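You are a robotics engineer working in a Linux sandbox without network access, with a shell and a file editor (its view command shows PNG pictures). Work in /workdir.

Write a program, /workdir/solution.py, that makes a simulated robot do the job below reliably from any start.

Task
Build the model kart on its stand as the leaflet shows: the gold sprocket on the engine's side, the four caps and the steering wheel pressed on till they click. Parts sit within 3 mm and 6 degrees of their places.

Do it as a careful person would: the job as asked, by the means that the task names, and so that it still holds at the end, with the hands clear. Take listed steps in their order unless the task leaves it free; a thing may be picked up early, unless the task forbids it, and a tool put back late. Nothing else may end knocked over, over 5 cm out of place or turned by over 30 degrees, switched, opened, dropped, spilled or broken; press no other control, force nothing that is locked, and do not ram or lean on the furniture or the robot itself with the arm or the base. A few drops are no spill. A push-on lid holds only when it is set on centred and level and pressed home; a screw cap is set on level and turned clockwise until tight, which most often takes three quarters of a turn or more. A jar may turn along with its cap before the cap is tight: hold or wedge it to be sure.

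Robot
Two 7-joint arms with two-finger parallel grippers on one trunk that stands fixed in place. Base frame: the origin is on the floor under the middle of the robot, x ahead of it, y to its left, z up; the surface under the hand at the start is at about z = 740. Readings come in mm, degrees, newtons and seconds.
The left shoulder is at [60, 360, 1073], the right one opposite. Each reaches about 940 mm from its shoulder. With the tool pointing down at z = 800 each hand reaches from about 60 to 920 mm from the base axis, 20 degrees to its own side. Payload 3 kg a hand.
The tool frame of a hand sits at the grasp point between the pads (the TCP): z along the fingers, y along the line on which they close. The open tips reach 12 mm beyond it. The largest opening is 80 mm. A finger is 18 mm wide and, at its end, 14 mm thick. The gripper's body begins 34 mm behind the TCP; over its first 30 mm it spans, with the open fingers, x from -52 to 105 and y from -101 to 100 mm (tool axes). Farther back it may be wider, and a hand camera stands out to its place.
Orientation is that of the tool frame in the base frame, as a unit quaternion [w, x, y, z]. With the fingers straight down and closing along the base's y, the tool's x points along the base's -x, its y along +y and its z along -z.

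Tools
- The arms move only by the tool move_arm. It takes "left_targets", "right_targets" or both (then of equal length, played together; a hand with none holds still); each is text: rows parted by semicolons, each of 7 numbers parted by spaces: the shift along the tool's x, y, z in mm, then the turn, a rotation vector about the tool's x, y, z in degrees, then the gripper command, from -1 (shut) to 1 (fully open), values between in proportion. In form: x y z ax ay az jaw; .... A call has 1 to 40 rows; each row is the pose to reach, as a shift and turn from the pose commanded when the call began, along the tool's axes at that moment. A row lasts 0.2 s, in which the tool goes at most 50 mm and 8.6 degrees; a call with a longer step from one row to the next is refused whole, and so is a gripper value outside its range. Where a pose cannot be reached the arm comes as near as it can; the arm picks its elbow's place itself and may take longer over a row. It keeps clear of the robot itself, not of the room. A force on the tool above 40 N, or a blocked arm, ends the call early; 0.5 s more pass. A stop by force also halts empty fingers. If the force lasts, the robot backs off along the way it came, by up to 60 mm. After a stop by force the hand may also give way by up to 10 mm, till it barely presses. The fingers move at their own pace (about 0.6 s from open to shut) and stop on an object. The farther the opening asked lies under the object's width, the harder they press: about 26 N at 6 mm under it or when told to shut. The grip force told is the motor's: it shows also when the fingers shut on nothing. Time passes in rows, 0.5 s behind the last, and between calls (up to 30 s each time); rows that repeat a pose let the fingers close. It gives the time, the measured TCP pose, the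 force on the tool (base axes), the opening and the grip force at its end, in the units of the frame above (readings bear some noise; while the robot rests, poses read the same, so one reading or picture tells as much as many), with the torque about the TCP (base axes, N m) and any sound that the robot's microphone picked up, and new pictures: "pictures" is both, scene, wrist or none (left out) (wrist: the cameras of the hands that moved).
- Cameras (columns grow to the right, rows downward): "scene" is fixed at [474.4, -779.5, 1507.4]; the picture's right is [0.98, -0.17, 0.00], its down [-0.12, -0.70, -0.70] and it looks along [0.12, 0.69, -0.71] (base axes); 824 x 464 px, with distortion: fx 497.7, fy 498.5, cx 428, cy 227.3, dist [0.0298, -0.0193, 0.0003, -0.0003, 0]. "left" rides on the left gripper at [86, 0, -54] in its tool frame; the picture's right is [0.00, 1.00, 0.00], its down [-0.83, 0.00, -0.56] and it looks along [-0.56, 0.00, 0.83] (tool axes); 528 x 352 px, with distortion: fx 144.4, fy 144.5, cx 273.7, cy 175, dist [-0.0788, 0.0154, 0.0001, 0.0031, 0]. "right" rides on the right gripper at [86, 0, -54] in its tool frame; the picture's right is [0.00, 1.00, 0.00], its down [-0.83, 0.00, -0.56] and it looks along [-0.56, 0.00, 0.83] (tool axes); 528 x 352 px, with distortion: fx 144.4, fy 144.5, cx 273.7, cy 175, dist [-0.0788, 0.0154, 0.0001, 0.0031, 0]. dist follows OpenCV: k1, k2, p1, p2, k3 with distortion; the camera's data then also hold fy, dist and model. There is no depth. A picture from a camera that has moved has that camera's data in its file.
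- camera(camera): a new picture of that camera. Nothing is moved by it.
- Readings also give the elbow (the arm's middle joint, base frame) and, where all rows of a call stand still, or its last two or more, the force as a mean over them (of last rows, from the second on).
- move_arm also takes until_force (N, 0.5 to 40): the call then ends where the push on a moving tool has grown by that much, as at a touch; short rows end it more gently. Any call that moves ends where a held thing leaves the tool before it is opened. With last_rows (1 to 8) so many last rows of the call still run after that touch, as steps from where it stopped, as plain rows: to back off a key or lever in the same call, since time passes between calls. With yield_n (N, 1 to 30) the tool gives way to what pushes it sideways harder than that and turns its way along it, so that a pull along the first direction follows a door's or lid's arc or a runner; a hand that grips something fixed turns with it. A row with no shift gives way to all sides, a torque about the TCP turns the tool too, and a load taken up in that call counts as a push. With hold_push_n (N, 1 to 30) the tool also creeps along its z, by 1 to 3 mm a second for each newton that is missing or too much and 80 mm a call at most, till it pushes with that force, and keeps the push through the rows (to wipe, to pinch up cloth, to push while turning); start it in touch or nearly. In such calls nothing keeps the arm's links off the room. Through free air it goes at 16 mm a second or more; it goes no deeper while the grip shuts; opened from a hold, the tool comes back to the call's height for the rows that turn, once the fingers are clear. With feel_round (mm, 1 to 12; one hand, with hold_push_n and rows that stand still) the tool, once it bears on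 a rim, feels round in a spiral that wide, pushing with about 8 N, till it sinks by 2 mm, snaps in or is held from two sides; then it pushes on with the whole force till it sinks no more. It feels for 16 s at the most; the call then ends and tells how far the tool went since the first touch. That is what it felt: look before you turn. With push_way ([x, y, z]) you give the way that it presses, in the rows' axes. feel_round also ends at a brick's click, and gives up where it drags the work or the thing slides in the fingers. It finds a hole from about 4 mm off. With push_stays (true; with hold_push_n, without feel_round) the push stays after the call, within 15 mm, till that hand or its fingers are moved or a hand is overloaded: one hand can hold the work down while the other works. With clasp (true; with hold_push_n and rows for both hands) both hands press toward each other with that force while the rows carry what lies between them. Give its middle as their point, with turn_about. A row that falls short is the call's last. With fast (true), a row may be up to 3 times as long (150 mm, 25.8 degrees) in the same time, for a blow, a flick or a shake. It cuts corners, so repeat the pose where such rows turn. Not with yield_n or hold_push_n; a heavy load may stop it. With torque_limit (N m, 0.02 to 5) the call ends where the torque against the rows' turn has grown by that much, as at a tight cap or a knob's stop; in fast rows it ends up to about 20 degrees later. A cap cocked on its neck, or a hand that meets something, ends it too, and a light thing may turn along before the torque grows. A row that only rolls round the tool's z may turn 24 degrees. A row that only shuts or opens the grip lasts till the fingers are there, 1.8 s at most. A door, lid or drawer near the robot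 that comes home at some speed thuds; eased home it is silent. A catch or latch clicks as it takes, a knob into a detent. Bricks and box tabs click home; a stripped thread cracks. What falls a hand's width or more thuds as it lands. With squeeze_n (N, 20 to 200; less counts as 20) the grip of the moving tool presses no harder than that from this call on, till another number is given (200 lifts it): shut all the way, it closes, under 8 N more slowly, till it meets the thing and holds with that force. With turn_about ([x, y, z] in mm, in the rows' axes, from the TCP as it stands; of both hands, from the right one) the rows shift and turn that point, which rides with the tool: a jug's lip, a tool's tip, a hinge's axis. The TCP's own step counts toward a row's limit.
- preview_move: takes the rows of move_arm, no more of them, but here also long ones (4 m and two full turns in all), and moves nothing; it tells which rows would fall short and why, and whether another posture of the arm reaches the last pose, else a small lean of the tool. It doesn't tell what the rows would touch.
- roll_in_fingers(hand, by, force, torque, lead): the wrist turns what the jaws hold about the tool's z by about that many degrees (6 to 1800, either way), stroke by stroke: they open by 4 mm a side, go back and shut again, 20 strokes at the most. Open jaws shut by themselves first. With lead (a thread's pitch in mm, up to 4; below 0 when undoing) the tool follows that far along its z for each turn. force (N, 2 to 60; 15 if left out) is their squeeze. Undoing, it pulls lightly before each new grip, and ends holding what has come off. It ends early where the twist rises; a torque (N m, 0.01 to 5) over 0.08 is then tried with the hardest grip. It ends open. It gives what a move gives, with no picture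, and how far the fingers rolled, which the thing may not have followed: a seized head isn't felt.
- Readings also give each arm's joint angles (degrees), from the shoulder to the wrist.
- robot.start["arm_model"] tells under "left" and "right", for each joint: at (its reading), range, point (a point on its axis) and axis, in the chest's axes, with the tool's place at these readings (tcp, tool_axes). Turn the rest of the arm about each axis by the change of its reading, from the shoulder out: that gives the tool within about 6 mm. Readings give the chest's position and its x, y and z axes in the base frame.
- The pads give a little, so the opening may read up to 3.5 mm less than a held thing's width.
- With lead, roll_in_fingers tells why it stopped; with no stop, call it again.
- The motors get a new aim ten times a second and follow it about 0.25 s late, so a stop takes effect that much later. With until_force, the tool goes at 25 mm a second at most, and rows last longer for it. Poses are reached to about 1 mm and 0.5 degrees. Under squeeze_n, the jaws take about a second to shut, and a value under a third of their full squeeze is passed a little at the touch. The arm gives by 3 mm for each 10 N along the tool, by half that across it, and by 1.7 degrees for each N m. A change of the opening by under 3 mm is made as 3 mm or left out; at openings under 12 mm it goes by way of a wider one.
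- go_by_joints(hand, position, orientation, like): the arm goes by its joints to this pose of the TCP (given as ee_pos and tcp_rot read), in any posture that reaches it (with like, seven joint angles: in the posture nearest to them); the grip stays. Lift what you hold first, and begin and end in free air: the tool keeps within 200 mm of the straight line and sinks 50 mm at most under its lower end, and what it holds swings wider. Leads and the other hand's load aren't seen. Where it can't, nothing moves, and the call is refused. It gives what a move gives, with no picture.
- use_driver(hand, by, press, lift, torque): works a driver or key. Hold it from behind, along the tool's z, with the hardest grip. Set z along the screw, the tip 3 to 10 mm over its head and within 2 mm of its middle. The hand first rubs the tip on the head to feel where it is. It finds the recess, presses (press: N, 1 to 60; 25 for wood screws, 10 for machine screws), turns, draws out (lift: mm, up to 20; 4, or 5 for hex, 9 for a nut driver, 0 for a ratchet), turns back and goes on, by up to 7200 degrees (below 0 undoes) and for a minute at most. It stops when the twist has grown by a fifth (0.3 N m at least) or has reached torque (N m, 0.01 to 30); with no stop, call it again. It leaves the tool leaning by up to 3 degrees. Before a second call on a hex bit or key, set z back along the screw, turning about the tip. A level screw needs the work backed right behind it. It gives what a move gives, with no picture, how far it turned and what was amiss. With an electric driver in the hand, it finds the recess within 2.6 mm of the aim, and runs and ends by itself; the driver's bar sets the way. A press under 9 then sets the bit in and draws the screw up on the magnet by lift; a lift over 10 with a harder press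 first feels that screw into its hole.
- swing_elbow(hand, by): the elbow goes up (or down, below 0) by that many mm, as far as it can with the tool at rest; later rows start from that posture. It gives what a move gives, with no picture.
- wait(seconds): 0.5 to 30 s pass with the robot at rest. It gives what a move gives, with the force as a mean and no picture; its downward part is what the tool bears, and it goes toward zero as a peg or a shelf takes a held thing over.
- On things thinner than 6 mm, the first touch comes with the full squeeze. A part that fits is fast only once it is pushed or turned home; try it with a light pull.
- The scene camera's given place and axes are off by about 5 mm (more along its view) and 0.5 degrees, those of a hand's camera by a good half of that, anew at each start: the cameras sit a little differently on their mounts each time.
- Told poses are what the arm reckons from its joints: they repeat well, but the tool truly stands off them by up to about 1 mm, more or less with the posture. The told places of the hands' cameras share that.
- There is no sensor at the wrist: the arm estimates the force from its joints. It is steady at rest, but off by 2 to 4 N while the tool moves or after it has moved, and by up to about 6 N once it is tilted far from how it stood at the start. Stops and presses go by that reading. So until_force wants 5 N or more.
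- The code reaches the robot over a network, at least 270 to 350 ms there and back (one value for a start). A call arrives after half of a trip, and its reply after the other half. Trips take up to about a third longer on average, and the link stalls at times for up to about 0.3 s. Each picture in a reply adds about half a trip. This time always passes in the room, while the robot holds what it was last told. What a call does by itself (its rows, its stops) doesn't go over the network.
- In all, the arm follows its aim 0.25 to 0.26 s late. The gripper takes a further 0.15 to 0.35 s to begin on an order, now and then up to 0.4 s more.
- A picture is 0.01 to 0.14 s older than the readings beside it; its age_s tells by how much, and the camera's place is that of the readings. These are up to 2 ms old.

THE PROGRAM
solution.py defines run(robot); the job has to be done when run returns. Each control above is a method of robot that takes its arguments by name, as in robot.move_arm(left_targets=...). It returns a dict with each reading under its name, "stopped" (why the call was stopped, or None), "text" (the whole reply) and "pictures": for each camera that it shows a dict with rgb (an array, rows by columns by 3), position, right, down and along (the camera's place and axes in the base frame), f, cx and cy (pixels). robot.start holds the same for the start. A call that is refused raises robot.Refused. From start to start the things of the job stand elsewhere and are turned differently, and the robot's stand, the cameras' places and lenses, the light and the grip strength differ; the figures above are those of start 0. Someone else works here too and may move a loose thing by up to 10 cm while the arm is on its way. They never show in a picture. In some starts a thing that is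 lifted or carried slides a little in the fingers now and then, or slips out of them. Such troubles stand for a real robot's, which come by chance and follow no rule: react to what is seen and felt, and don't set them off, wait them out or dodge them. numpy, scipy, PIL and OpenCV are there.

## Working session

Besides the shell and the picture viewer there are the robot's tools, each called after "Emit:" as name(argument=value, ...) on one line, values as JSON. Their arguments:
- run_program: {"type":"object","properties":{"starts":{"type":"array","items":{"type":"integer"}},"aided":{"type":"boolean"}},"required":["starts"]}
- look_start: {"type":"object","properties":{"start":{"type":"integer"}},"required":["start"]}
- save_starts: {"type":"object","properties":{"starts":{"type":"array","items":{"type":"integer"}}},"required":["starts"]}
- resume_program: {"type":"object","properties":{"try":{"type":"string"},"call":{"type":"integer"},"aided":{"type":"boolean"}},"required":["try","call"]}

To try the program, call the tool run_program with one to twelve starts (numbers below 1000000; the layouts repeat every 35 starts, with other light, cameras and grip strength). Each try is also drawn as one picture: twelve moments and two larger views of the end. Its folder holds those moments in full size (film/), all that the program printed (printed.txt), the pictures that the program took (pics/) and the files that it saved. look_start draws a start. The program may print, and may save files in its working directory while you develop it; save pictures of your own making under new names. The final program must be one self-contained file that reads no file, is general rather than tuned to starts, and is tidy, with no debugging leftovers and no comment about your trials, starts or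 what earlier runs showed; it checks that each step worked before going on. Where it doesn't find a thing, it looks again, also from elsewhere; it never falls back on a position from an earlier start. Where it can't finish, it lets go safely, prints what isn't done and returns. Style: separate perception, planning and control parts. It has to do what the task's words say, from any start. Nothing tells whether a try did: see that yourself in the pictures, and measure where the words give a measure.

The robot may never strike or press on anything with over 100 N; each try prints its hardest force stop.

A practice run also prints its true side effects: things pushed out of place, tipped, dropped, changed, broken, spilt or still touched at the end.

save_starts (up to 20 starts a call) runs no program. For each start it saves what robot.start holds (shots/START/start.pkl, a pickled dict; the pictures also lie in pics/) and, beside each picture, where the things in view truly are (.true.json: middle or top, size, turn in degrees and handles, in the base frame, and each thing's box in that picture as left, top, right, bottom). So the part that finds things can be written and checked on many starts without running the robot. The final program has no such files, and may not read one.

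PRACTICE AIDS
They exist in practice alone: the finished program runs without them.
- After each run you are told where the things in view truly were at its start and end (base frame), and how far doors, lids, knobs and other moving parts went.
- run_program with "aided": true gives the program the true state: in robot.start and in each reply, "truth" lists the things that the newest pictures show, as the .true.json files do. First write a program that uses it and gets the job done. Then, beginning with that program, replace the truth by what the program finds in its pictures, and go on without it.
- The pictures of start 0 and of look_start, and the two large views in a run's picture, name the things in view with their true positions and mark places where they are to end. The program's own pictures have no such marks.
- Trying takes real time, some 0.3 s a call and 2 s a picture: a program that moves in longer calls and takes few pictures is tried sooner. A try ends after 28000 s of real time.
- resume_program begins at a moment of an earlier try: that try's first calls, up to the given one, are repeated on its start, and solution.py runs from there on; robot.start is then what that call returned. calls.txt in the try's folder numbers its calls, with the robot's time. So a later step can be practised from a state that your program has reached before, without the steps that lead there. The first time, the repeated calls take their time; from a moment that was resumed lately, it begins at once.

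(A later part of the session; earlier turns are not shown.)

Emit:
run_program(starts=[293,254,299,300,301,302,303,304,305], aided=true)

```text
start 293: the program ran to its end; ended at 1272 s after 615 calls; force stops 0; side effects: none; picture: runs/054_start293/film.png
truly, at the start (base frame, mm): kart rear axle middle [743.0, 135.0, 770.0], turned -90.0 degrees; kart front wheel middle [748.0, -246.0, 768.0], turned 127.0 degrees; side pod middle [511.0, 82.0, 751.0], turned 91.0 degrees; kart front wheel middle [817.0, -152.0, 768.0], turned -155.0 degrees; side pod middle [556.0, -158.0, 761.0], turned -90.0 degrees; kart seat middle [811.0, 227.0, 779.0], turned -90.0 degrees; kart engine middle [751.0, 237.0, 772.0], turned -131.0 degrees; kart radiator middle [607.0, 212.0, 775.0], turned -69.0 degrees; kart silencer middle [633.0, 410.0, 748.0], turned -137.0 degrees; steering column middle [758.0, -367.0, 776.0], turned -123.0 degrees; kart fuel tank middle [802.0, -325.0, 766.0], turned -25.0 degrees; number panel middle [668.0, -355.0, 777.0], turned -104.0 degrees; nose cone middle [581.0, -481.0, 761.0], turned 176.0 degrees; kart rear bumper middle [715.0, 305.0, 764.0], turned -99.0 degrees; axle cap middle [668.0, 364.0, 752.0], turned 66.0 degrees; kingpin cap middle [764.0, -174.0, 756.0], turned -9.0 degrees
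truly, at the end (base frame, mm): kart rear axle middle [695.0, 14.0, 781.0], turned -90.0 degrees; kart front wheel middle [757.0, -146.0, 779.0], turned -90.0 degrees; side pod middle [622.0, -63.0, 779.0], turned 90.0 degrees; kart front wheel middle [633.0, -147.0, 779.0], turned 90.0 degrees; side pod middle [769.0, -64.0, 779.0], turned -90.0 degrees; kart seat middle [695.0, -31.0, 797.0], turned -90.0 degrees; kart engine middle [655.0, -32.0, 790.0], turned -90.0 degrees; kart radiator middle [736.0, -33.0, 793.0], turned -90.0 degrees; kart silencer middle [695.0, 43.0, 784.0], turned 90.0 degrees; steering column middle [695.0, -87.0, 794.0], turned -89.0 degrees; kart fuel tank middle [695.0, -120.0, 784.0], turned -89.0 degrees; number panel middle [695.0, -153.0, 795.0], turned -90.0 degrees; nose cone middle [695.0, -191.0, 779.0], turned -90.0 degrees; kart rear bumper middle [695.0, 67.0, 782.0], turned 90.0 degrees; axle cap middle [741.0, 14.0, 792.0], turned -90.0 degrees; kingpin cap middle [743.0, -147.0, 793.0], turned 7.0 degrees
The kart is built.

start 254: the program ran to its end; ended at 385 s after 172 calls; force stops 0; side effects: km stub1 is still touched; picture: runs/054_start254/film.png
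truly, at the start (base frame, mm): kart rear axle middle [593.0, 85.0, 770.0], turned -90.0 degrees; kart front wheel middle [650.0, -335.0, 769.0], turned -90.0 degrees; side pod middle [405.0, -32.0, 761.0], turned -90.0 degrees; kart front wheel middle [563.0, -335.0, 769.0], turned -90.0 degrees; side pod middle [405.0, -208.0, 761.0], turned -90.0 degrees; kart seat middle [691.0, 20.0, 779.0], turned 157.0 degrees; kart engine middle [551.0, 199.0, 772.0], turned -69.0 degrees; kart radiator middle [392.0, 162.0, 775.0], turned -4.0 degrees; kart silencer middle [509.0, 176.0, 766.0], turned 0.0 degrees; steering column middle [593.0, -449.0, 776.0], turned 95.0 degrees; kart fuel tank middle [646.0, -417.0, 766.0], turned 52.0 degrees; number panel middle [495.0, -452.0, 777.0], turned 178.0 degrees; nose cone middle [540.0, -564.0, 752.0], turned -96.0 degrees; kart rear bumper middle [553.0, 257.0, 764.0], turned -91.0 degrees; axle cap middle [362.0, -117.0, 747.0], turned -57.0 degrees; kingpin cap middle [643.0, -253.0, 756.0], turned -74.0 degrees
truly, at the end (base frame, mm): kart rear axle middle [544.0, -35.0, 781.0], turned -90.0 degrees; kart front wheel middle [648.0, -336.0, 769.0], turned -90.0 degrees; side pod middle [404.0, -32.0, 761.0], turned -90.0 degrees; kart front wheel middle [428.0, -492.0, 1026.0], turned -180.0 degrees; side pod middle [404.0, -208.0, 761.0], turned -90.0 degrees; kart seat middle [689.0, 19.0, 779.0], turned 157.0 degrees; kart engine middle [550.0, 199.0, 772.0], turned -70.0 degrees; kart radiator middle [391.0, 162.0, 775.0], turned -4.0 degrees; kart silencer middle [508.0, 176.0, 766.0], turned 0.0 degrees; steering column middle [590.0, -449.0, 776.0], turned 95.0 degrees; kart fuel tank middle [644.0, -418.0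, 766.0], turned 52.0 degrees; number panel middle [493.0, -452.0, 777.0], turned 178.0 degrees; nose cone middle [540.0, -564.0, 752.0], turned -96.0 degrees; kart rear bumper middle [553.0, 257.0, 764.0], turned -91.0 degrees; axle cap middle [590.0, -35.0, 792.0], turned -90.0 degrees; kingpin cap middle [641.0, -254.0, 756.0], turned -74.0 degrees
Stopped: there is no place to put the front wheel down
Not fitted: front wheel, front wheel, kingpin cap, kingpin cap, seat, radiator, engine, fuel tank, silencer, steering column, steering wheel, nose cone, number panel, rear bumper, side pod, side pod

start 299: the program ran to its end; ended at 1219 s after 588 calls; force stops 0; side effects: none; picture: runs/054_start299/film.png
truly, at the start (base frame, mm): kart rear axle middle [793.0, 85.0, 770.0], turned -90.0 degrees; kart front wheel middle [795.0, -285.0, 768.0], turned 8.0 degrees; side pod middle [605.0, -32.0, 761.0], turned -90.0 degrees; kart front wheel middle [772.0, -353.0, 768.0], turned -19.0 degrees; side pod middle [605.0, -208.0, 761.0], turned -90.0 degrees; kart seat middle [876.0, -30.0, 779.0], turned -130.0 degrees; kart engine middle [775.0, 141.0, 772.0], turned 112.0 degrees; kart radiator middle [779.0, 260.0, 775.0], turned -28.0 degrees; kart silencer middle [667.0, 159.0, 766.0], turned 101.0 degrees; steering column middle [815.0, -437.0, 776.0], turned 132.0 degrees; kart fuel tank middle [874.0, -422.0, 766.0], turned 41.0 degrees; number panel middle [676.0, -445.0, 777.0], turned -77.0 degrees; nose cone middle [854.0, -558.0, 758.0], turned 46.0 degrees; kart rear bumper middle [643.0, 264.0, 764.0], turned 90.0 degrees; axle cap middle [676.0, 206.0, 756.0], turned -109.0 degrees; kingpin cap middle [724.0, -384.0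, 756.0], turned 130.0 degrees
truly, at the end (base frame, mm): kart rear axle middle [745.0, -36.0, 781.0], turned -90.0 degrees; kart front wheel middle [684.0, -197.0, 779.0], turned 90.0 degrees; side pod middle [672.0, -114.0, 779.0], turned 90.0 degrees; kart front wheel middle [807.0, -197.0, 779.0], turned -90.0 degrees; side pod middle [819.0, -113.0, 779.0], turned -89.0 degrees; kart seat middle [746.0, -81.0, 797.0], turned -90.0 degrees; kart engine middle [705.0, -82.0, 790.0], turned -91.0 degrees; kart radiator middle [787.0, -83.0, 793.0], turned 90.0 degrees; kart silencer middle [745.0, -7.0, 784.0], turned 90.0 degrees; steering column middle [746.0, -137.0, 794.0], turned -90.0 degrees; kart fuel tank middle [746.0, -170.0, 784.0], turned 90.0 degrees; number panel middle [745.0, -204.0, 795.0], turned -90.0 degrees; nose cone middle [746.0, -241.0, 779.0], turned -89.0 degrees; kart rear bumper middle [745.0, 17.0, 782.0], turned 90.0 degrees; axle cap middle [699.0, -36.0, 792.0], turned -90.0 degrees; kingpin cap middle [794.0, -197.0, 793.0], turned -52.0 degrees
The kart is built.

start 300: the program ran to its end; ended at 1543 s after 713 calls; force stops 0; side effects: none; picture: runs/054_start300/film.png
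truly, at the start (base frame, mm): kart rear axle middle [793.0, 85.0, 770.0], turned -90.0 degrees; kart front wheel middle [878.0, -343.0, 768.0], turned -4.0 degrees; side pod middle [605.0, -32.0, 761.0], turned -90.0 degrees; kart front wheel middle [775.0, -310.0, 768.0], turned 54.0 degrees; side pod middle [605.0, -208.0, 761.0], turned -90.0 degrees; kart seat middle [936.0, 173.0, 773.0], turned 43.0 degrees; kart engine middle [808.0, 136.0, 772.0], turned 5.0 degrees; kart radiator middle [607.0, 245.0, 775.0], turned -170.0 degrees; kart silencer middle [626.0, 316.0, 756.0], turned 66.0 degrees; steering column middle [761.0, -417.0, 776.0], turned -98.0 degrees; kart fuel tank middle [857.0, -449.0, 766.0], turned 156.0 degrees; number panel middle [715.0, -454.0, 777.0], turned 179.0 degrees; nose cone middle [871.0, -531.0, 761.0], turned -90.0 degrees; kart rear bumper middle [922.0, 268.0, 762.0], turned -75.0 degrees; axle cap middle [564.0, 47.0, 746.0], turned -63.0 degrees; kingpin cap middle [829.0, -235.0, 756.0], turned -40.0 degrees
truly, at the end (base frame, mm): kart rear axle middle [745.0, -35.0, 781.0], turned -90.0 degrees; kart front wheel middle [684.0, -197.0, 779.0], turned 90.0 degrees; side pod middle [672.0, -114.0, 779.0], turned 90.0 degrees; kart front wheel middle [807.0, -197.0, 779.0], turned -90.0 degrees; side pod middle [819.0, -113.0, 779.0], turned -90.0 degrees; kart seat middle [745.0, -81.0, 797.0], turned -90.0 degrees; kart engine middle [706.0, -81.0, 790.0], turned -90.0 degrees; kart radiator middle [787.0, -82.0, 793.0], turned -90.0 degrees; kart silencer middle [745.0, -7.0, 784.0], turned 90.0 degrees; steering column middle [746.0, -137.0, 794.0], turned -90.0 degrees; kart fuel tank middle [746.0, -170.0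, 784.0], turned 90.0 degrees; number panel middle [746.0, -203.0, 795.0], turned -91.0 degrees; nose cone middle [745.0, -241.0, 779.0], turned -89.0 degrees; kart rear bumper middle [745.0, 18.0, 782.0], turned -90.0 degrees; axle cap middle [699.0, -36.0, 792.0], turned 90.0 degrees; kingpin cap middle [697.0, -197.0, 793.0], turned -130.0 degrees
The kart is built.

start 301: the program ran to its end; ended at 1277 s after 603 calls; force stops 0; side effects: none; picture: runs/054_start301/film.png
truly, at the start (base frame, mm): kart rear axle middle [793.0, 135.0, 770.0], turned -90.0 degrees; kart front wheel middle [854.0, -384.0, 768.0], turned -33.0 degrees; side pod middle [556.0, -13.0, 752.0], turned 78.0 degrees; kart front wheel middle [865.0, -207.0, 768.0], turned 77.0 degrees; side pod middle [605.0, -158.0, 761.0], turned -90.0 degrees; kart seat middle [896.0, 62.0, 779.0], turned 145.0 degrees; kart engine middle [740.0, 208.0, 772.0], turned -143.0 degrees; kart radiator middle [658.0, 335.0, 775.0], turned 65.0 degrees; kart silencer middle [723.0, 275.0, 766.0], turned -95.0 degrees; steering column middle [745.0, -371.0, 776.0], turned 22.0 degrees; kart fuel tank middle [782.0, -281.0, 766.0], turned 117.0 degrees; number panel middle [845.0, -315.0, 777.0], turned 13.0 degrees; nose cone middle [661.0, -459.0, 761.0], turned -101.0 degrees; kart rear bumper middle [856.0, 332.0, 764.0], turned 167.0 degrees; axle cap middle [613.0, 366.0, 747.0], turned -7.0 degrees; kingpin cap middle [760.0, -231.0, 756.0], turned -136.0 degrees
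truly, at the end (base frame, mm): kart rear axle middle [746.0, 15.0, 781.0], turned -90.0 degrees; kart front wheel middle [807.0, -147.0, 779.0], turned -90.0 degrees; side pod middle [672.0, -64.0, 779.0], turned 90.0 degrees; kart front wheel middle [684.0, -147.0, 779.0], turned 90.0 degrees; side pod middle [819.0, -64.0, 779.0], turned -90.0 degrees; kart seat middle [745.0, -30.0, 797.0], turned -90.0 degrees; kart engine middle [706.0, -31.0, 790.0], turned -89.0 degrees; kart radiator middle [787.0, -33.0, 793.0], turned 90.0 degrees; kart silencer middle [746.0, 43.0, 784.0], turned 90.0 degrees; steering column middle [745.0, -87.0, 794.0], turned -90.0 degrees; kart fuel tank middle [746.0, -119.0, 784.0], turned -90.0 degrees; number panel middle [746.0, -153.0, 795.0], turned -90.0 degrees; nose cone middle [745.0, -191.0, 779.0], turned -89.0 degrees; kart rear bumper middle [746.0, 67.0, 782.0], turned 90.0 degrees; axle cap middle [700.0, 15.0, 792.0], turned 90.0 degrees; kingpin cap middle [793.0, -147.0, 793.0], turned -148.0 degrees
The kart is built.

start 302: the program ran to its end; ended at 1215 s after 579 calls; force stops 0; side effects: none; picture: runs/054_start302/film.png
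truly, at the start (base frame, mm): kart rear axle middle [693.0, 285.0, 770.0], turned -90.0 degrees; kart front wheel middle [768.0, -131.0, 768.0], turned 73.0 degrees; side pod middle [506.0, 168.0, 761.0], turned -90.0 degrees; kart front wheel middle [706.0, -146.0, 768.0], turned -154.0 degrees; side pod middle [505.0, -8.0, 761.0], turned -90.0 degrees; kart seat middle [807.0, 133.0, 779.0], turned 19.0 degrees; kart engine middle [729.0, 396.0, 772.0], turned -41.0 degrees; kart radiator middle [517.0, 409.0, 775.0], turned 104.0 degrees; kart silencer middle [628.0, 432.0, 766.0], turned 115.0 degrees; steering column middle [667.0, -266.0, 776.0], turned 150.0 degrees; kart fuel tank middle [624.0, -249.0, 766.0], turned -95.0 degrees; number panel middle [621.0, -185.0, 777.0], turned 0.0 degrees; nose cone middle [659.0, -378.0, 752.0], turned -143.0 degrees; kart rear bumper middle [773.0, 532.0, 749.0], turned -84.0 degrees; axle cap middle [471.0, 343.0, 753.0], turned -20.0 degrees; kingpin cap middle [748.0, -235.0, 756.0], turned 77.0 degrees
truly, at the end (base frame, mm): kart rear axle middle [646.0, 164.0, 781.0], turned -90.0 degrees; kart front wheel middle [584.0, 4.0, 779.0], turned 90.0 degrees; side pod middle [572.0, 87.0, 779.0], turned 90.0 degrees; kart front wheel middle [707.0, 4.0, 779.0], turned -90.0 degrees; side pod middle [719.0, 87.0, 779.0], turned -90.0 degrees; kart seat middle [646.0, 120.0, 797.0], turned -90.0 degrees; kart engine middle [605.0, 118.0, 790.0], turned -91.0 degrees; kart radiator middle [686.0, 118.0, 793.0], turned 90.0 degrees; kart silencer middle [645.0, 194.0, 784.0], turned 90.0 degrees; steering column middle [646.0, 63.0, 794.0], turned -90.0 degrees; kart fuel tank middle [646.0, 31.0, 784.0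], turned 90.0 degrees; number panel middle [646.0, -3.0, 795.0], turned -90.0 degrees; nose cone middle [645.0, -41.0, 779.0], turned -90.0 degrees; kart rear bumper middle [646.0, 218.0, 782.0], turned -90.0 degrees; axle cap middle [600.0, 165.0, 792.0], turned 90.0 degrees; kingpin cap middle [694.0, 4.0, 793.0], turned -104.0 degrees
The kart is built.

start 303: the program ran to its end; ended at 1350 s after 630 calls; force stops 0; side effects: none; picture: runs/054_start303/film.png
truly, at the start (base frame, mm): kart rear axle middle [593.0, 285.0, 770.0], turned -90.0 degrees; kart front wheel middle [678.0, -151.0, 768.0], turned -75.0 degrees; side pod middle [406.0, 168.0, 761.0], turned -90.0 degrees; kart front wheel middle [575.0, -139.0, 768.0], turned -81.0 degrees; side pod middle [405.0, -8.0, 761.0], turned -90.0 degrees; kart seat middle [661.0, 377.0, 779.0], turned -90.0 degrees; kart engine middle [606.0, 385.0, 772.0], turned -66.0 degrees; kart radiator middle [425.0, 544.0, 753.0], turned -166.0 degrees; kart silencer middle [431.0, 441.0, 766.0], turned -150.0 degrees; steering column middle [597.0, -285.0, 776.0], turned 52.0 degrees; kart fuel tank middle [539.0, -188.0, 766.0], turned 73.0 degrees; number panel middle [493.0, -242.0, 777.0], turned 177.0 degrees; nose cone middle [550.0, -367.0, 752.0], turned -107.0 degrees; kart rear bumper middle [692.0, 446.0, 764.0], turned 94.0 degrees; axle cap middle [363.0, 263.0, 747.0], turned 105.0 degrees; kingpin cap middle [686.0, -233.0, 756.0], turned -128.0 degrees
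truly, at the end (base frame, mm): kart rear axle middle [546.0, 165.0, 781.0], turned -90.0 degrees; kart front wheel middle [606.0, 3.0, 779.0], turned -90.0 degrees; side pod middle [471.0, 87.0, 779.0], turned 90.0 degrees; kart front wheel middle [483.0, 3.0, 779.0], turned 89.0 degrees; side pod middle [619.0, 86.0, 779.0], turned -90.0 degrees; kart seat middle [546.0, 119.0, 797.0], turned -91.0 degrees; kart engine middle [505.0, 118.0, 790.0], turned -91.0 degrees; kart radiator middle [586.0, 117.0, 793.0], turned 90.0 degrees; kart silencer middle [545.0, 193.0, 784.0], turned 90.0 degrees; steering column middle [545.0, 63.0, 794.0], turned -90.0 degrees; kart fuel tank middle [545.0, 31.0, 784.0], turned 90.0 degrees; number panel middle [545.0, -3.0, 795.0], turned -90.0 degrees; nose cone middle [544.0, -41.0, 779.0], turned -91.0 degrees; kart rear bumper middle [546.0, 217.0, 782.0], turned -90.0 degrees; axle cap middle [592.0, 164.0, 792.0], turned 90.0 degrees; kingpin cap middle [593.0, 3.0, 793.0], turned 67.0 degrees
The kart is built.

start 304: the program ran to its end; ended at 1149 s after 562 calls; force stops 0; side effects: none; picture: runs/054_start304/film.png
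truly, at the start (base frame, mm): kart rear axle middle [743.0, 185.0, 770.0], turned -90.0 degrees; kart front wheel middle [788.0, -261.0, 768.0], turned -134.0 degrees; side pod middle [556.0, 68.0, 761.0], turned -90.0 degrees; kart front wheel middle [713.0, -235.0, 769.0], turned -90.0 degrees; side pod middle [556.0, -108.0, 761.0], turned -90.0 degrees; kart seat middle [856.0, -55.0, 779.0], turned 112.0 degrees; kart engine middle [704.0, 302.0, 772.0], turned -118.0 degrees; kart radiator middle [564.0, 399.0, 775.0], turned 118.0 degrees; kart silencer middle [659.0, 276.0, 766.0], turned 0.0 degrees; steering column middle [711.0, -347.0, 776.0], turned -23.0 degrees; kart fuel tank middle [820.0, -171.0, 766.0], turned -18.0 degrees; number panel middle [663.0, -292.0, 777.0], turned -16.0 degrees; nose cone middle [788.0, -421.0, 761.0], turned 160.0 degrees; kart rear bumper middle [745.0, 365.0, 764.0], turned -90.0 degrees; axle cap middle [563.0, 268.0, 756.0], turned 24.0 degrees; kingpin cap middle [629.0, -228.0, 756.0], turned -90.0 degrees
truly, at the end (base frame, mm): kart rear axle middle [694.0, 64.0, 781.0], turned -90.0 degrees; kart front wheel middle [634.0, -97.0, 779.0], turned 90.0 degrees; side pod middle [622.0, -14.0, 779.0], turned 90.0 degrees; kart front wheel middle [757.0, -97.0, 779.0], turned -92.0 degrees; side pod middle [769.0, -14.0, 779.0], turned -90.0 degrees; kart seat middle [695.0, 20.0, 797.0], turned -89.0 degrees; kart engine middle [655.0, 18.0, 790.0], turned -90.0 degrees; kart radiator middle [736.0, 18.0, 793.0], turned -90.0 degrees; kart silencer middle [695.0, 93.0, 784.0], turned -90.0 degrees; steering column middle [695.0, -37.0, 794.0], turned -89.0 degrees; kart fuel tank middle [696.0, -69.0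, 784.0], turned 90.0 degrees; number panel middle [695.0, -103.0, 795.0], turned -90.0 degrees; nose cone middle [696.0, -141.0, 779.0], turned -90.0 degrees; kart rear bumper middle [695.0, 117.0, 782.0], turned -90.0 degrees; axle cap middle [741.0, 65.0, 792.0], turned -90.0 degrees; kingpin cap middle [647.0, -97.0, 793.0], turned -60.0 degrees
The kart is built.

start 305: the program ran to its end; ended at 1142 s after 541 calls; force stops 0; side effects: none; picture: runs/054_start305/film.png
truly, at the start (base frame, mm): kart rear axle middle [693.0, 185.0, 770.0], turned -90.0 degrees; kart front wheel middle [750.0, -235.0, 769.0], turned -90.0 degrees; side pod middle [506.0, 68.0, 761.0], turned -90.0 degrees; kart front wheel middle [784.0, -181.0, 768.0], turned -9.0 degrees; side pod middle [505.0, -108.0, 761.0], turned -90.0 degrees; kart seat middle [792.0, 35.0, 779.0], turned -112.0 degrees; kart engine middle [658.0, 264.0, 772.0], turned -133.0 degrees; kart radiator middle [567.0, 240.0, 775.0], turned -96.0 degrees; kart silencer middle [579.0, 425.0, 748.0], turned 85.0 degrees; steering column middle [663.0, -287.0, 776.0], turned -39.0 degrees; kart fuel tank middle [758.0, -119.0, 766.0], turned 125.0 degrees; number panel middle [669.0, -185.0, 777.0], turned -93.0 degrees; nose cone middle [645.0, -471.0, 751.0], turned 110.0 degrees; kart rear bumper middle [763.0, 340.0, 764.0], turned -35.0 degrees; axle cap middle [520.0, 297.0, 756.0], turned -110.0 degrees; kingpin cap middle [707.0, -210.0, 756.0], turned 177.0 degrees
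truly, at the end (base frame, mm): kart rear axle middle [645.0, 65.0, 781.0], turned -90.0 degrees; kart front wheel middle [584.0, -96.0, 779.0], turned 90.0 degrees; side pod middle [572.0, -13.0, 779.0], turned 90.0 degrees; kart front wheel middle [707.0, -96.0, 779.0], turned -90.0 degrees; side pod middle [719.0, -13.0, 779.0], turned -90.0 degrees; kart seat middle [645.0, 20.0, 797.0], turned -90.0 degrees; kart engine middle [605.0, 20.0, 790.0], turned -90.0 degrees; kart radiator middle [686.0, 18.0, 793.0], turned 90.0 degrees; kart silencer middle [645.0, 94.0, 784.0], turned -90.0 degrees; steering column middle [645.0, -36.0, 794.0], turned -90.0 degrees; kart fuel tank middle [646.0, -69.0, 784.0], turned -90.0 degrees; number panel middle [646.0, -103.0, 795.0], turned -91.0 degrees; nose cone middle [646.0, -140.0, 779.0], turned -90.0 degrees; kart rear bumper middle [645.0, 118.0, 782.0], turned 90.0 degrees; axle cap middle [691.0, 65.0, 792.0], turned 90.0 degrees; kingpin cap middle [597.0, -96.0, 793.0], turned -3.0 degrees
The kart is built.
```

```bash
cd /workdir; L=runs/054_start254/log.txt; n=$(grep -n "===== front wheel" $L | head -1 | cut -d: -f1); sed -n "$n,\$p" $L | grep -v "settle\|pic \|^ *File\|^    [a-z~^]\|^ *[~^]" | cut -c1-240
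```

```text
===== front wheel
make way? kingpin cap 1.7 False
   #159 t333 move r 14r  -> [504.6, -299.7, 837.5] F[0.4, 1.6, -0.2] w79.6  
   #161 t335 move r 4r  -> [623.7, -300.0, 838.2] F[0.6, 0.0, -0.2] w79.6  
examine front wheel (1.1, array([0.4, 0.5]), 'at 562.9 -335.2 767.6 yaw -91 tilt 0 TRUE wheel [0.1 0.2 1.4] yaw -90.0 tilt 3')
plan front wheel ('right', True, False, 0.8, 41.20061217419425, 55.20061217419425, 52.20061217419425, '[562.9 -332.7 776.0 | 126.5 -128.0 -0.0]', '[-2.5 13.6 15.4 | -180.0 -0.0 0.0]')
   #163 t338 move r 3r  -> [563.2, -332.0, 822.9] F[0.6, -0.4, -1.2] w55.7  
   #164 t340 move r 6r {'until_force': 14.0} -> [563.9, -332.6, 801.3] F[1.1, 0.1, -2.9] w55.7  
confirm [-0.3 -0.3 -0.2 | -1.1 -0.1 0.8] 0.6 [-0.1 -0.0 -0.0 | -0.1 -0.0 -0.2] 0.52 at 562.8 -335.2 767.6 yaw -91 tilt 0 TRUE wheel [0.2 0.2 1.4] yaw -90.0 tilt 3
   #166 t343 move r 8r {'until_force': 7.0} -> [564.4, -332.6, 776.7] F[-0.3, -0.4, -0.1] w55.7  
   #167 t345 move r 2r {'until_force': 7.0} -> [563.1, -332.0, 776.9] F[-0.5, -0.5, -0.2] w55.7  
reach True [-0.3 0.3 -0.6 | 0.3 0.3 0.3]
   #168 t347 move r 1r  -> [563.3, -331.9, 776.8] F[-0.5, -0.3, 2.0] w40.7  
grip 40.7 41.20061217419425
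   #169 t349 move r 5r {'until_force': 14.0} -> [569.1, -332.8, 795.7] F[4.7, 0.9, -1.1] w19.3 row 5 (right hand): the held thing left the tool; the commanded pose i 
SLIP
   #170 t351 move r 5r {'until_force': 14.0} -> [568.2, -332.5, 810.0] F[-0.9, 1.4, -0.3] w19.3  
Traceback (most recent call last):
<run_path>.Trouble: there is no place to put the front wheel down

   #171 t367 move r 3r {'until_force': 14.0} -> [568.0, -332.5, 816.1] F[-0.7, 1.7, -1.0] w19.3  
   #172 t385 move r 13r  -> [430.1, -500.6, 1049.4] F[1.9, -0.8, -0.7] w19.3  
END real 370 cpu 85
```

```bash
cd /workdir && ls && wc -l src/*.py
```

```text
__pycache__
both.sh
build.sh
c.sh
cal.py
cal2.py
cal3.py
cal4.py
cal5.py
cal6.py
ch.pkl
clk.sh
colour_data.py
colour_fit.py
colours.pkl
dev_survey.py
devlib.py
devtail.py
diag.py
dn.py
e1.py
e2.py
endpics.py
errs.py
ev.sh
exp1.py
fit_ch.py
fit_fing.py
fit_mount.py
fit_parts.py
fitted.txt
gone.py
hl.py
ho.py
ho2.py
ih.py
ih1.py
ih2.py
ih3.py
ih4.py
kart.py
kart_old.py
kit_guess.py
lg.sh
lint.py
mfit.py
mkref.py
mosaic.py
mount.pkl
offline.py
ortho.py
pf.py
pics
pl.py
poses.pkl
pt.sh
ptest.py
ranks.py
rep.py
rests.py
rev.py
rev2.py
runs
rv.py
setfn.py
shots
sl.sh
slides.py
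solution.py
src
start0
stats.py
stock.py
strip.py
sum.sh
sv.py
t.py
t1.py
t2.py
t223.py
t3.py
t4.py
t5.py
t6.py
t7.py
t8.py
t9.py
v
watch.py
wy.py
wy2.py
   263 src/10_geometry.py
   203 src/20_kit.py
   134 src/25_parts.py
   194 src/30_views.py
   171 src/40_fit.py
   374 src/45_search.py
   206 src/50_world.py
    90 src/60_reach.py
   118 src/62_terrain.py
   158 src/64_grips.py
   269 src/66_planner.py
    67 src/68_sights.py
   184 src/80_arms.py
   104 src/85_scout.py
   256 src/88_handler.py
   155 src/90_builder.py
  2946 total
```

```bash
cd /workdir && cat src/88_handler.py
```

```text
# ======================================================================================
# Control: handling one part
# ======================================================================================

FEELING_REACH, FEELING_FORCE = 4, 8
LOWEST_SEAT, HIGHEST_SEAT, WIDEST_MISS, SLIDE_SCORE = -4.0, 5.0, 6.5, 0.2
HELD_PRESSES, TIP_PRESSES = (20, 25, 30), (30,)


class Handler:
    """Takes, carries and leaves one part at a time.

    While it holds one, hand and kind tell which; gripped is its pose in the hand as taken, in_hand as last seen.
    """

    def __init__(self, scout):
        self.scout, self.pilot, self.arms, self.world = scout, scout.pilot, scout.arms, scout.world
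        self.hand = self.kind = self.gripped = self.in_hand = None
        self.slides = 0

    @property
    def pose(self):
        """Where the held part is."""
        return self.arms.pose(self.hand) @ self.in_hand

    @property
    def hold(self):
        return Hold(self.kind, self.in_hand, self.arms.opening(self.hand))

    @property
    def load(self):
        return np.zeros((0, 3)) if self.hand is None else carry(self.in_hand, probes_of(self.kind.shape, 8.0))

    def _above(self, tool, opening, least=25.0):
        """The pose above a tool pose that is clear of everything."""
        probes = np.vstack([hand_probes(opening), self.load])
        lift = self.pilot.planner().room.lift(carry(tool, probes)) + HEADROOM * (self.hand is not None)
        return shift(z=max(least, lift)) @ tool

    def _tool_for(self, pose, height=0.0):
        """The tool pose that holds the part at some height above a pose."""
        return shift(z=height) @ pose @ inverse(self.in_hand)

    def _bring_over(self, stop):
        return self.pilot.go(self.hand, self._above(self._tool_for(stop.pose), stop.opening), self.load)

    def _look_at_hold(self, refine=True):
        """Checks that the part hasn't slid in the fingers; gives the view."""
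        view = self.scout.view(self.hand)
        near, best = place_in_hand(self.kind, self.in_hand, view)
        slid = best.score > near.score + SLIDE_SCORE * (1 + self.slides / 2)
        note("in hand", tell(inverse(view.tool) @ near.pose @ inverse(self.in_hand)), round(near.score, 2), show(near), *(("SLID" if slid else "other", round(best.score, 2), show(best)) if best.score > near.score + 0.1 else ()))  #dev
        if slid or refine:
            self.in_hand = inverse(view.tool) @ (best if slid else near).pose
        if slid:
            self.slides += 1
            raise Slip
        return view

    def _let_go(self, opening):
        """Opens the hand and draws it up; tells which hand that was."""
        hand, self.hand = self.hand, None
        self.arms.set_opening(hand, opening)
        self.arms.glide(hand, shift(z=25) @ self.arms.pose(hand), step=7)
        return hand

    def pick(self, part, plan, views):
        """Takes the part and lifts it; tells whether that worked."""
        arms, stop, hand = self.arms, plan.pick, plan.pick.hand
        arms.asked[hand] = stop.opening
        above = self._above(stop.tool, stop.opening)
        if not self.pilot.go(hand, above):
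            return False
        pose = self.world.confirm(part, stop.pose, views, self.scout.view(hand))
        if pose is None:
            return False
        tool = pose @ inverse(stop.pose) @ stop.tool
        reached = arms.creep(hand, tool)
        if reached and not arms.is_at(hand, tool, 0.9):
            arms.creep(hand, tool)
        note("reach", reached, tell(inverse(tool) @ arms.pose(hand)))  #dev
        if reached and arms.grip(hand, plan.width):
            note("grip", arms.opening(hand), plan.width)  #dev
            self.world.loose.remove(part)
            self.hand, self.kind = hand, part.kind
            self.gripped = self.in_hand = part.kind.as_gripped(inverse(arms.pose(hand)) @ pose, arms.opening(hand))
            self.gripped[1, 3] += (inverse(tool) @ pose - inverse(arms.pose(hand)) @ pose)[1, 3]
            if arms.creep(hand, shift(z=16) @ tool, force=2 * TOUCH):
                arms.glide(hand, self._above(tool, stop.opening, 40), rest=1)
                self._look_at_hold()
                return True
            self.world.loose.append(part)
            self.hand = None
        note("pick failed", arms.opening(hand), plan.width)  #dev
        arms.set_opening(hand, stop.opening)
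        arms.glide(hand, above, step=10)
        return False

    def stop_for(self, stop):
        """The planned stop, or a new one if the part doesn't sit in the hand as planned; None if there is none."""
        distance, angle = gap_between(self._tool_for(stop.pose), stop.tool)
        if distance < 3 and angle < 6:
            return stop
        note("replanning", distance, angle)  #dev
        return self.pilot.planner().release(self.hand, self.hold, stop.pose)

    def set_down(self, stop):
        """Leaves the part on the mat, which the fingers must not scrape as they open."""
        if self._bring_over(stop):
            tips = carry(self._tool_for(stop.pose), finger_probes(np.array(stop.opening)))[:, 2].min() - self.world.ground.mat
            self.arms.creep(self.hand, self._tool_for(stop.pose, 4))
            self.arms.creep(self.hand, self._tool_for(stop.pose, np.clip(2 - tips, -1, 1.5)), step=1)
            self.world.loose.append(self.world.fallen(self.kind, self.pose))
            self._let_go(stop.opening)

    def _lay_aside(self):
        """Leaves the part on any free spot, upright if that can be."""
        for stop in self.pilot.planner().ways_down(self.hand, self.hold):
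            self.set_down(stop)
            if self.hand is None:
                return
        raise Trouble(f"there is no place to put the {self.kind.name} down")

    def hand_over(self, plan):
        """Passes the part to the other hand in the air."""
        arms, giver, taker = self.arms, plan.put, plan.onward.pick
        if not self.pilot.go(giver.hand, self._tool_for(giver.pose), self.load):
            return
        self._look_at_hold()
        tool = self.pose @ inverse(taker.pose) @ taker.tool
        arms.asked[taker.hand] = taker.opening
        leaving = taker
        try:
            if (self.pilot.go(taker.hand, tool @ shift(z=-60), alone=False) and arms.creep(taker.hand, tool)
                    and arms.grip(taker.hand, plan.onward.width)):
                self.hand, self.in_hand, leaving = taker.hand, inverse(tool) @ self.pose, giver
        finally:
            note("hand over", leaving is giver, arms.opening(taker.hand), plan.onward.width, tell(inverse(tool) @ arms.pose(taker.hand)))  #dev
            arms.set_opening(leaving.hand, leaving.opening)
            arms.glide(leaving.hand, arms.pose(leaving.hand) @ shift(z=-70), step=14)
            self.pilot.park(leaving.hand)
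        self._look_at_hold()

    def insert(self, stop):
        """Puts the part on its pegs and lets go; tells whether it is home. If it won't go on, it stays in the hand."""
        arms, kind, clicks = self.arms, self.kind, self.arms.clicks
        goal = self._put_on(inverse(self.world.chassis) @ stop.pose) if self._bring_over(stop) else None
        if goal is None:
            return False
        if kind.clicks:
            with contextlib.suppress(Slip):
                self._press(self.hand, HELD_PRESSES, clicks)
        hand, left = self._let_go(stop.opening), Sighting(kind, goal, 0)
        self.world.loose.append(left)
        self.slides = 0
        if kind.clicks:
            if arms.clicks == clicks:
                self._press_with_tips(hand, kind, goal, clicks)
            found = None if arms.clicks > clicks else left
        else:
            found = self.scout.doubt(kind, goal, [self.scout.view(hand)], left)
        self.world.loose.remove(left)
        self.world.loose += [] if found is None else [found]
        return found is None

    def _put_on(self, spot):
        """Brings the part down onto a spot of the chassis; gives its pose there, or None if it won't go on."""
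        if self._newcomers(self.world.chassis @ spot):
            return None
        for _ in range(2):
            goal = self._aim(spot)
            if goal is None or self._lower(goal):
                return goal
        return None

    def _newcomers(self, goal):
        """Looks down from above the held part's goal; gives the loose parts that have been moved near to it."""
        view, held = self._look_at_hold(refine=False), Sighting(self.kind, self.pose, 0)
        self.world.loose.append(held)
        moved = self.world.follow_others(held, [view])
        self.world.loose.remove(held)
        return neighbours(held, goal, moved)

    def _aim(self, spot):
        """Holds the part just over its pegs; gives its goal as it shows from there, or None if something is in the way."""
        goal, height = self.world.chassis @ spot, self.kind.depth + 4
        for _ in range(3):
            self.arms.creep(self.hand, self._tool_for(goal, height), force=1.5 * TOUCH)
            hindered = (self.pose - goal)[2, 3] > height + 3
            view = self._look_at_hold()
            if hindered:
                note("hindered", tell(inverse(goal) @ self.pose))  #dev
                return None
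            goal = self.world.follow_chassis([view], [(self.kind.shape, self.pose)]) @ spot
            note("aim", tell(inverse(goal) @ self.pose))  #dev
            if np.linalg.norm((self.pose - goal)[:2, 3]) < 2.5:
                break
        tool = self.arms.pose(self.hand)
        reckoned, seen = (tool @ self.gripped - self.world.chassis @ spot)[2, 3], (self.pose - goal)[2, 3]
        self.in_hand = inverse(tool) @ shift(z=(reckoned - seen) / 2) @ self.pose
        return goal

    def _lower(self, goal):
        """Brings the part down, feeling for the pegs if it comes to rest on them; lifts it again unless it went on."""
        arms, hand, depth = self.arms, self.hand, self.kind.depth
        ready, seated = self._tool_for(goal, depth + 2), min(depth / 2, HIGHEST_SEAT)
        if arms.creep(hand, ready) and not arms.is_at(hand, ready, 0.8):
            arms.creep(hand, ready)
        before, (aside, height) = np.inf, self._sink(ready, goal)
        while seated < height < min(depth + 3, before - 1.5) and aside < WIDEST_MISS:
            arms.push_down(hand, FEELING_FORCE, 3, feel_round=FEELING_REACH)
            before, (aside, height) = height, self._sink(arms.pose(hand), goal)
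        if LOWEST_SEAT < height < seated and aside < WIDEST_MISS:
            return True
        arms.creep(hand, shift(z=max(depth + 4 - height, 3)) @ arms.pose(hand), force=2 * TOUCH)
        return False

    def _sink(self, tool, goal):
        """Goes down from a tool pose till the part bears on something; gives how far it is beside and above its goal."""
        self.arms.creep(self.hand, shift(z=LOWEST_SEAT - 2 - (tool @ self.in_hand - goal)[2, 3]) @ tool, step=1)
        miss = (self.pose - goal)[:3, 3]
        note("down", np.round(miss @ self.world.chassis[:3, :3], 1))  #dev
        return np.linalg.norm(miss[:2]), miss[2]

    def _press(self, hand, forces, clicks):
        """Pushes down ever harder till there is a new click, and eases off."""
        for force in forces:
            if self.arms.clicks == clicks:
                self.arms.push_down(hand, force, 12)
        self.arms.push_down(hand, 4, 5)

    def _press_with_tips(self, hand, kind, goal, clicks):
        arms = self.arms
        tool = tips_on([*goal[:2, 3], tops(kind.shape, goal, goal[None, :2, 3])[0]], arms.pose(hand))
        arms.glide(hand, shift(z=20) @ arms.pose(hand), step=10)
        arms.set_opening(hand, 0)
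        arms.creep(hand, shift(z=12) @ tool)
        arms.creep(hand, shift(z=-4) @ tool, step=1)
        if (arms.pose(hand) - tool)[2, 3] < HIGHEST_SEAT + 1:
            self._press(hand, TIP_PRESSES, clicks)
        arms.glide(hand, shift(z=30) @ tool, step=7)

    def empty_hand(self):
        """Puts down what is still in the fingers, or notes where it fell."""
        while self.hand is not None:
            with contextlib.suppress(Slip):
                tool, opening = self.arms.pose(self.hand), self.arms.opening(self.hand)
                if opening > 2:
                    self.arms.creep(self.hand, self._above(tool, opening, 5), force=2 * TOUCH)
                    self._lay_aside()
                else:
                    note("fell", show(Sighting(self.kind, self.pose, 0)))  #dev
                    self.world.loose.append(self.world.fallen(self.kind, self.pose))
                    self._let_go(0)
```

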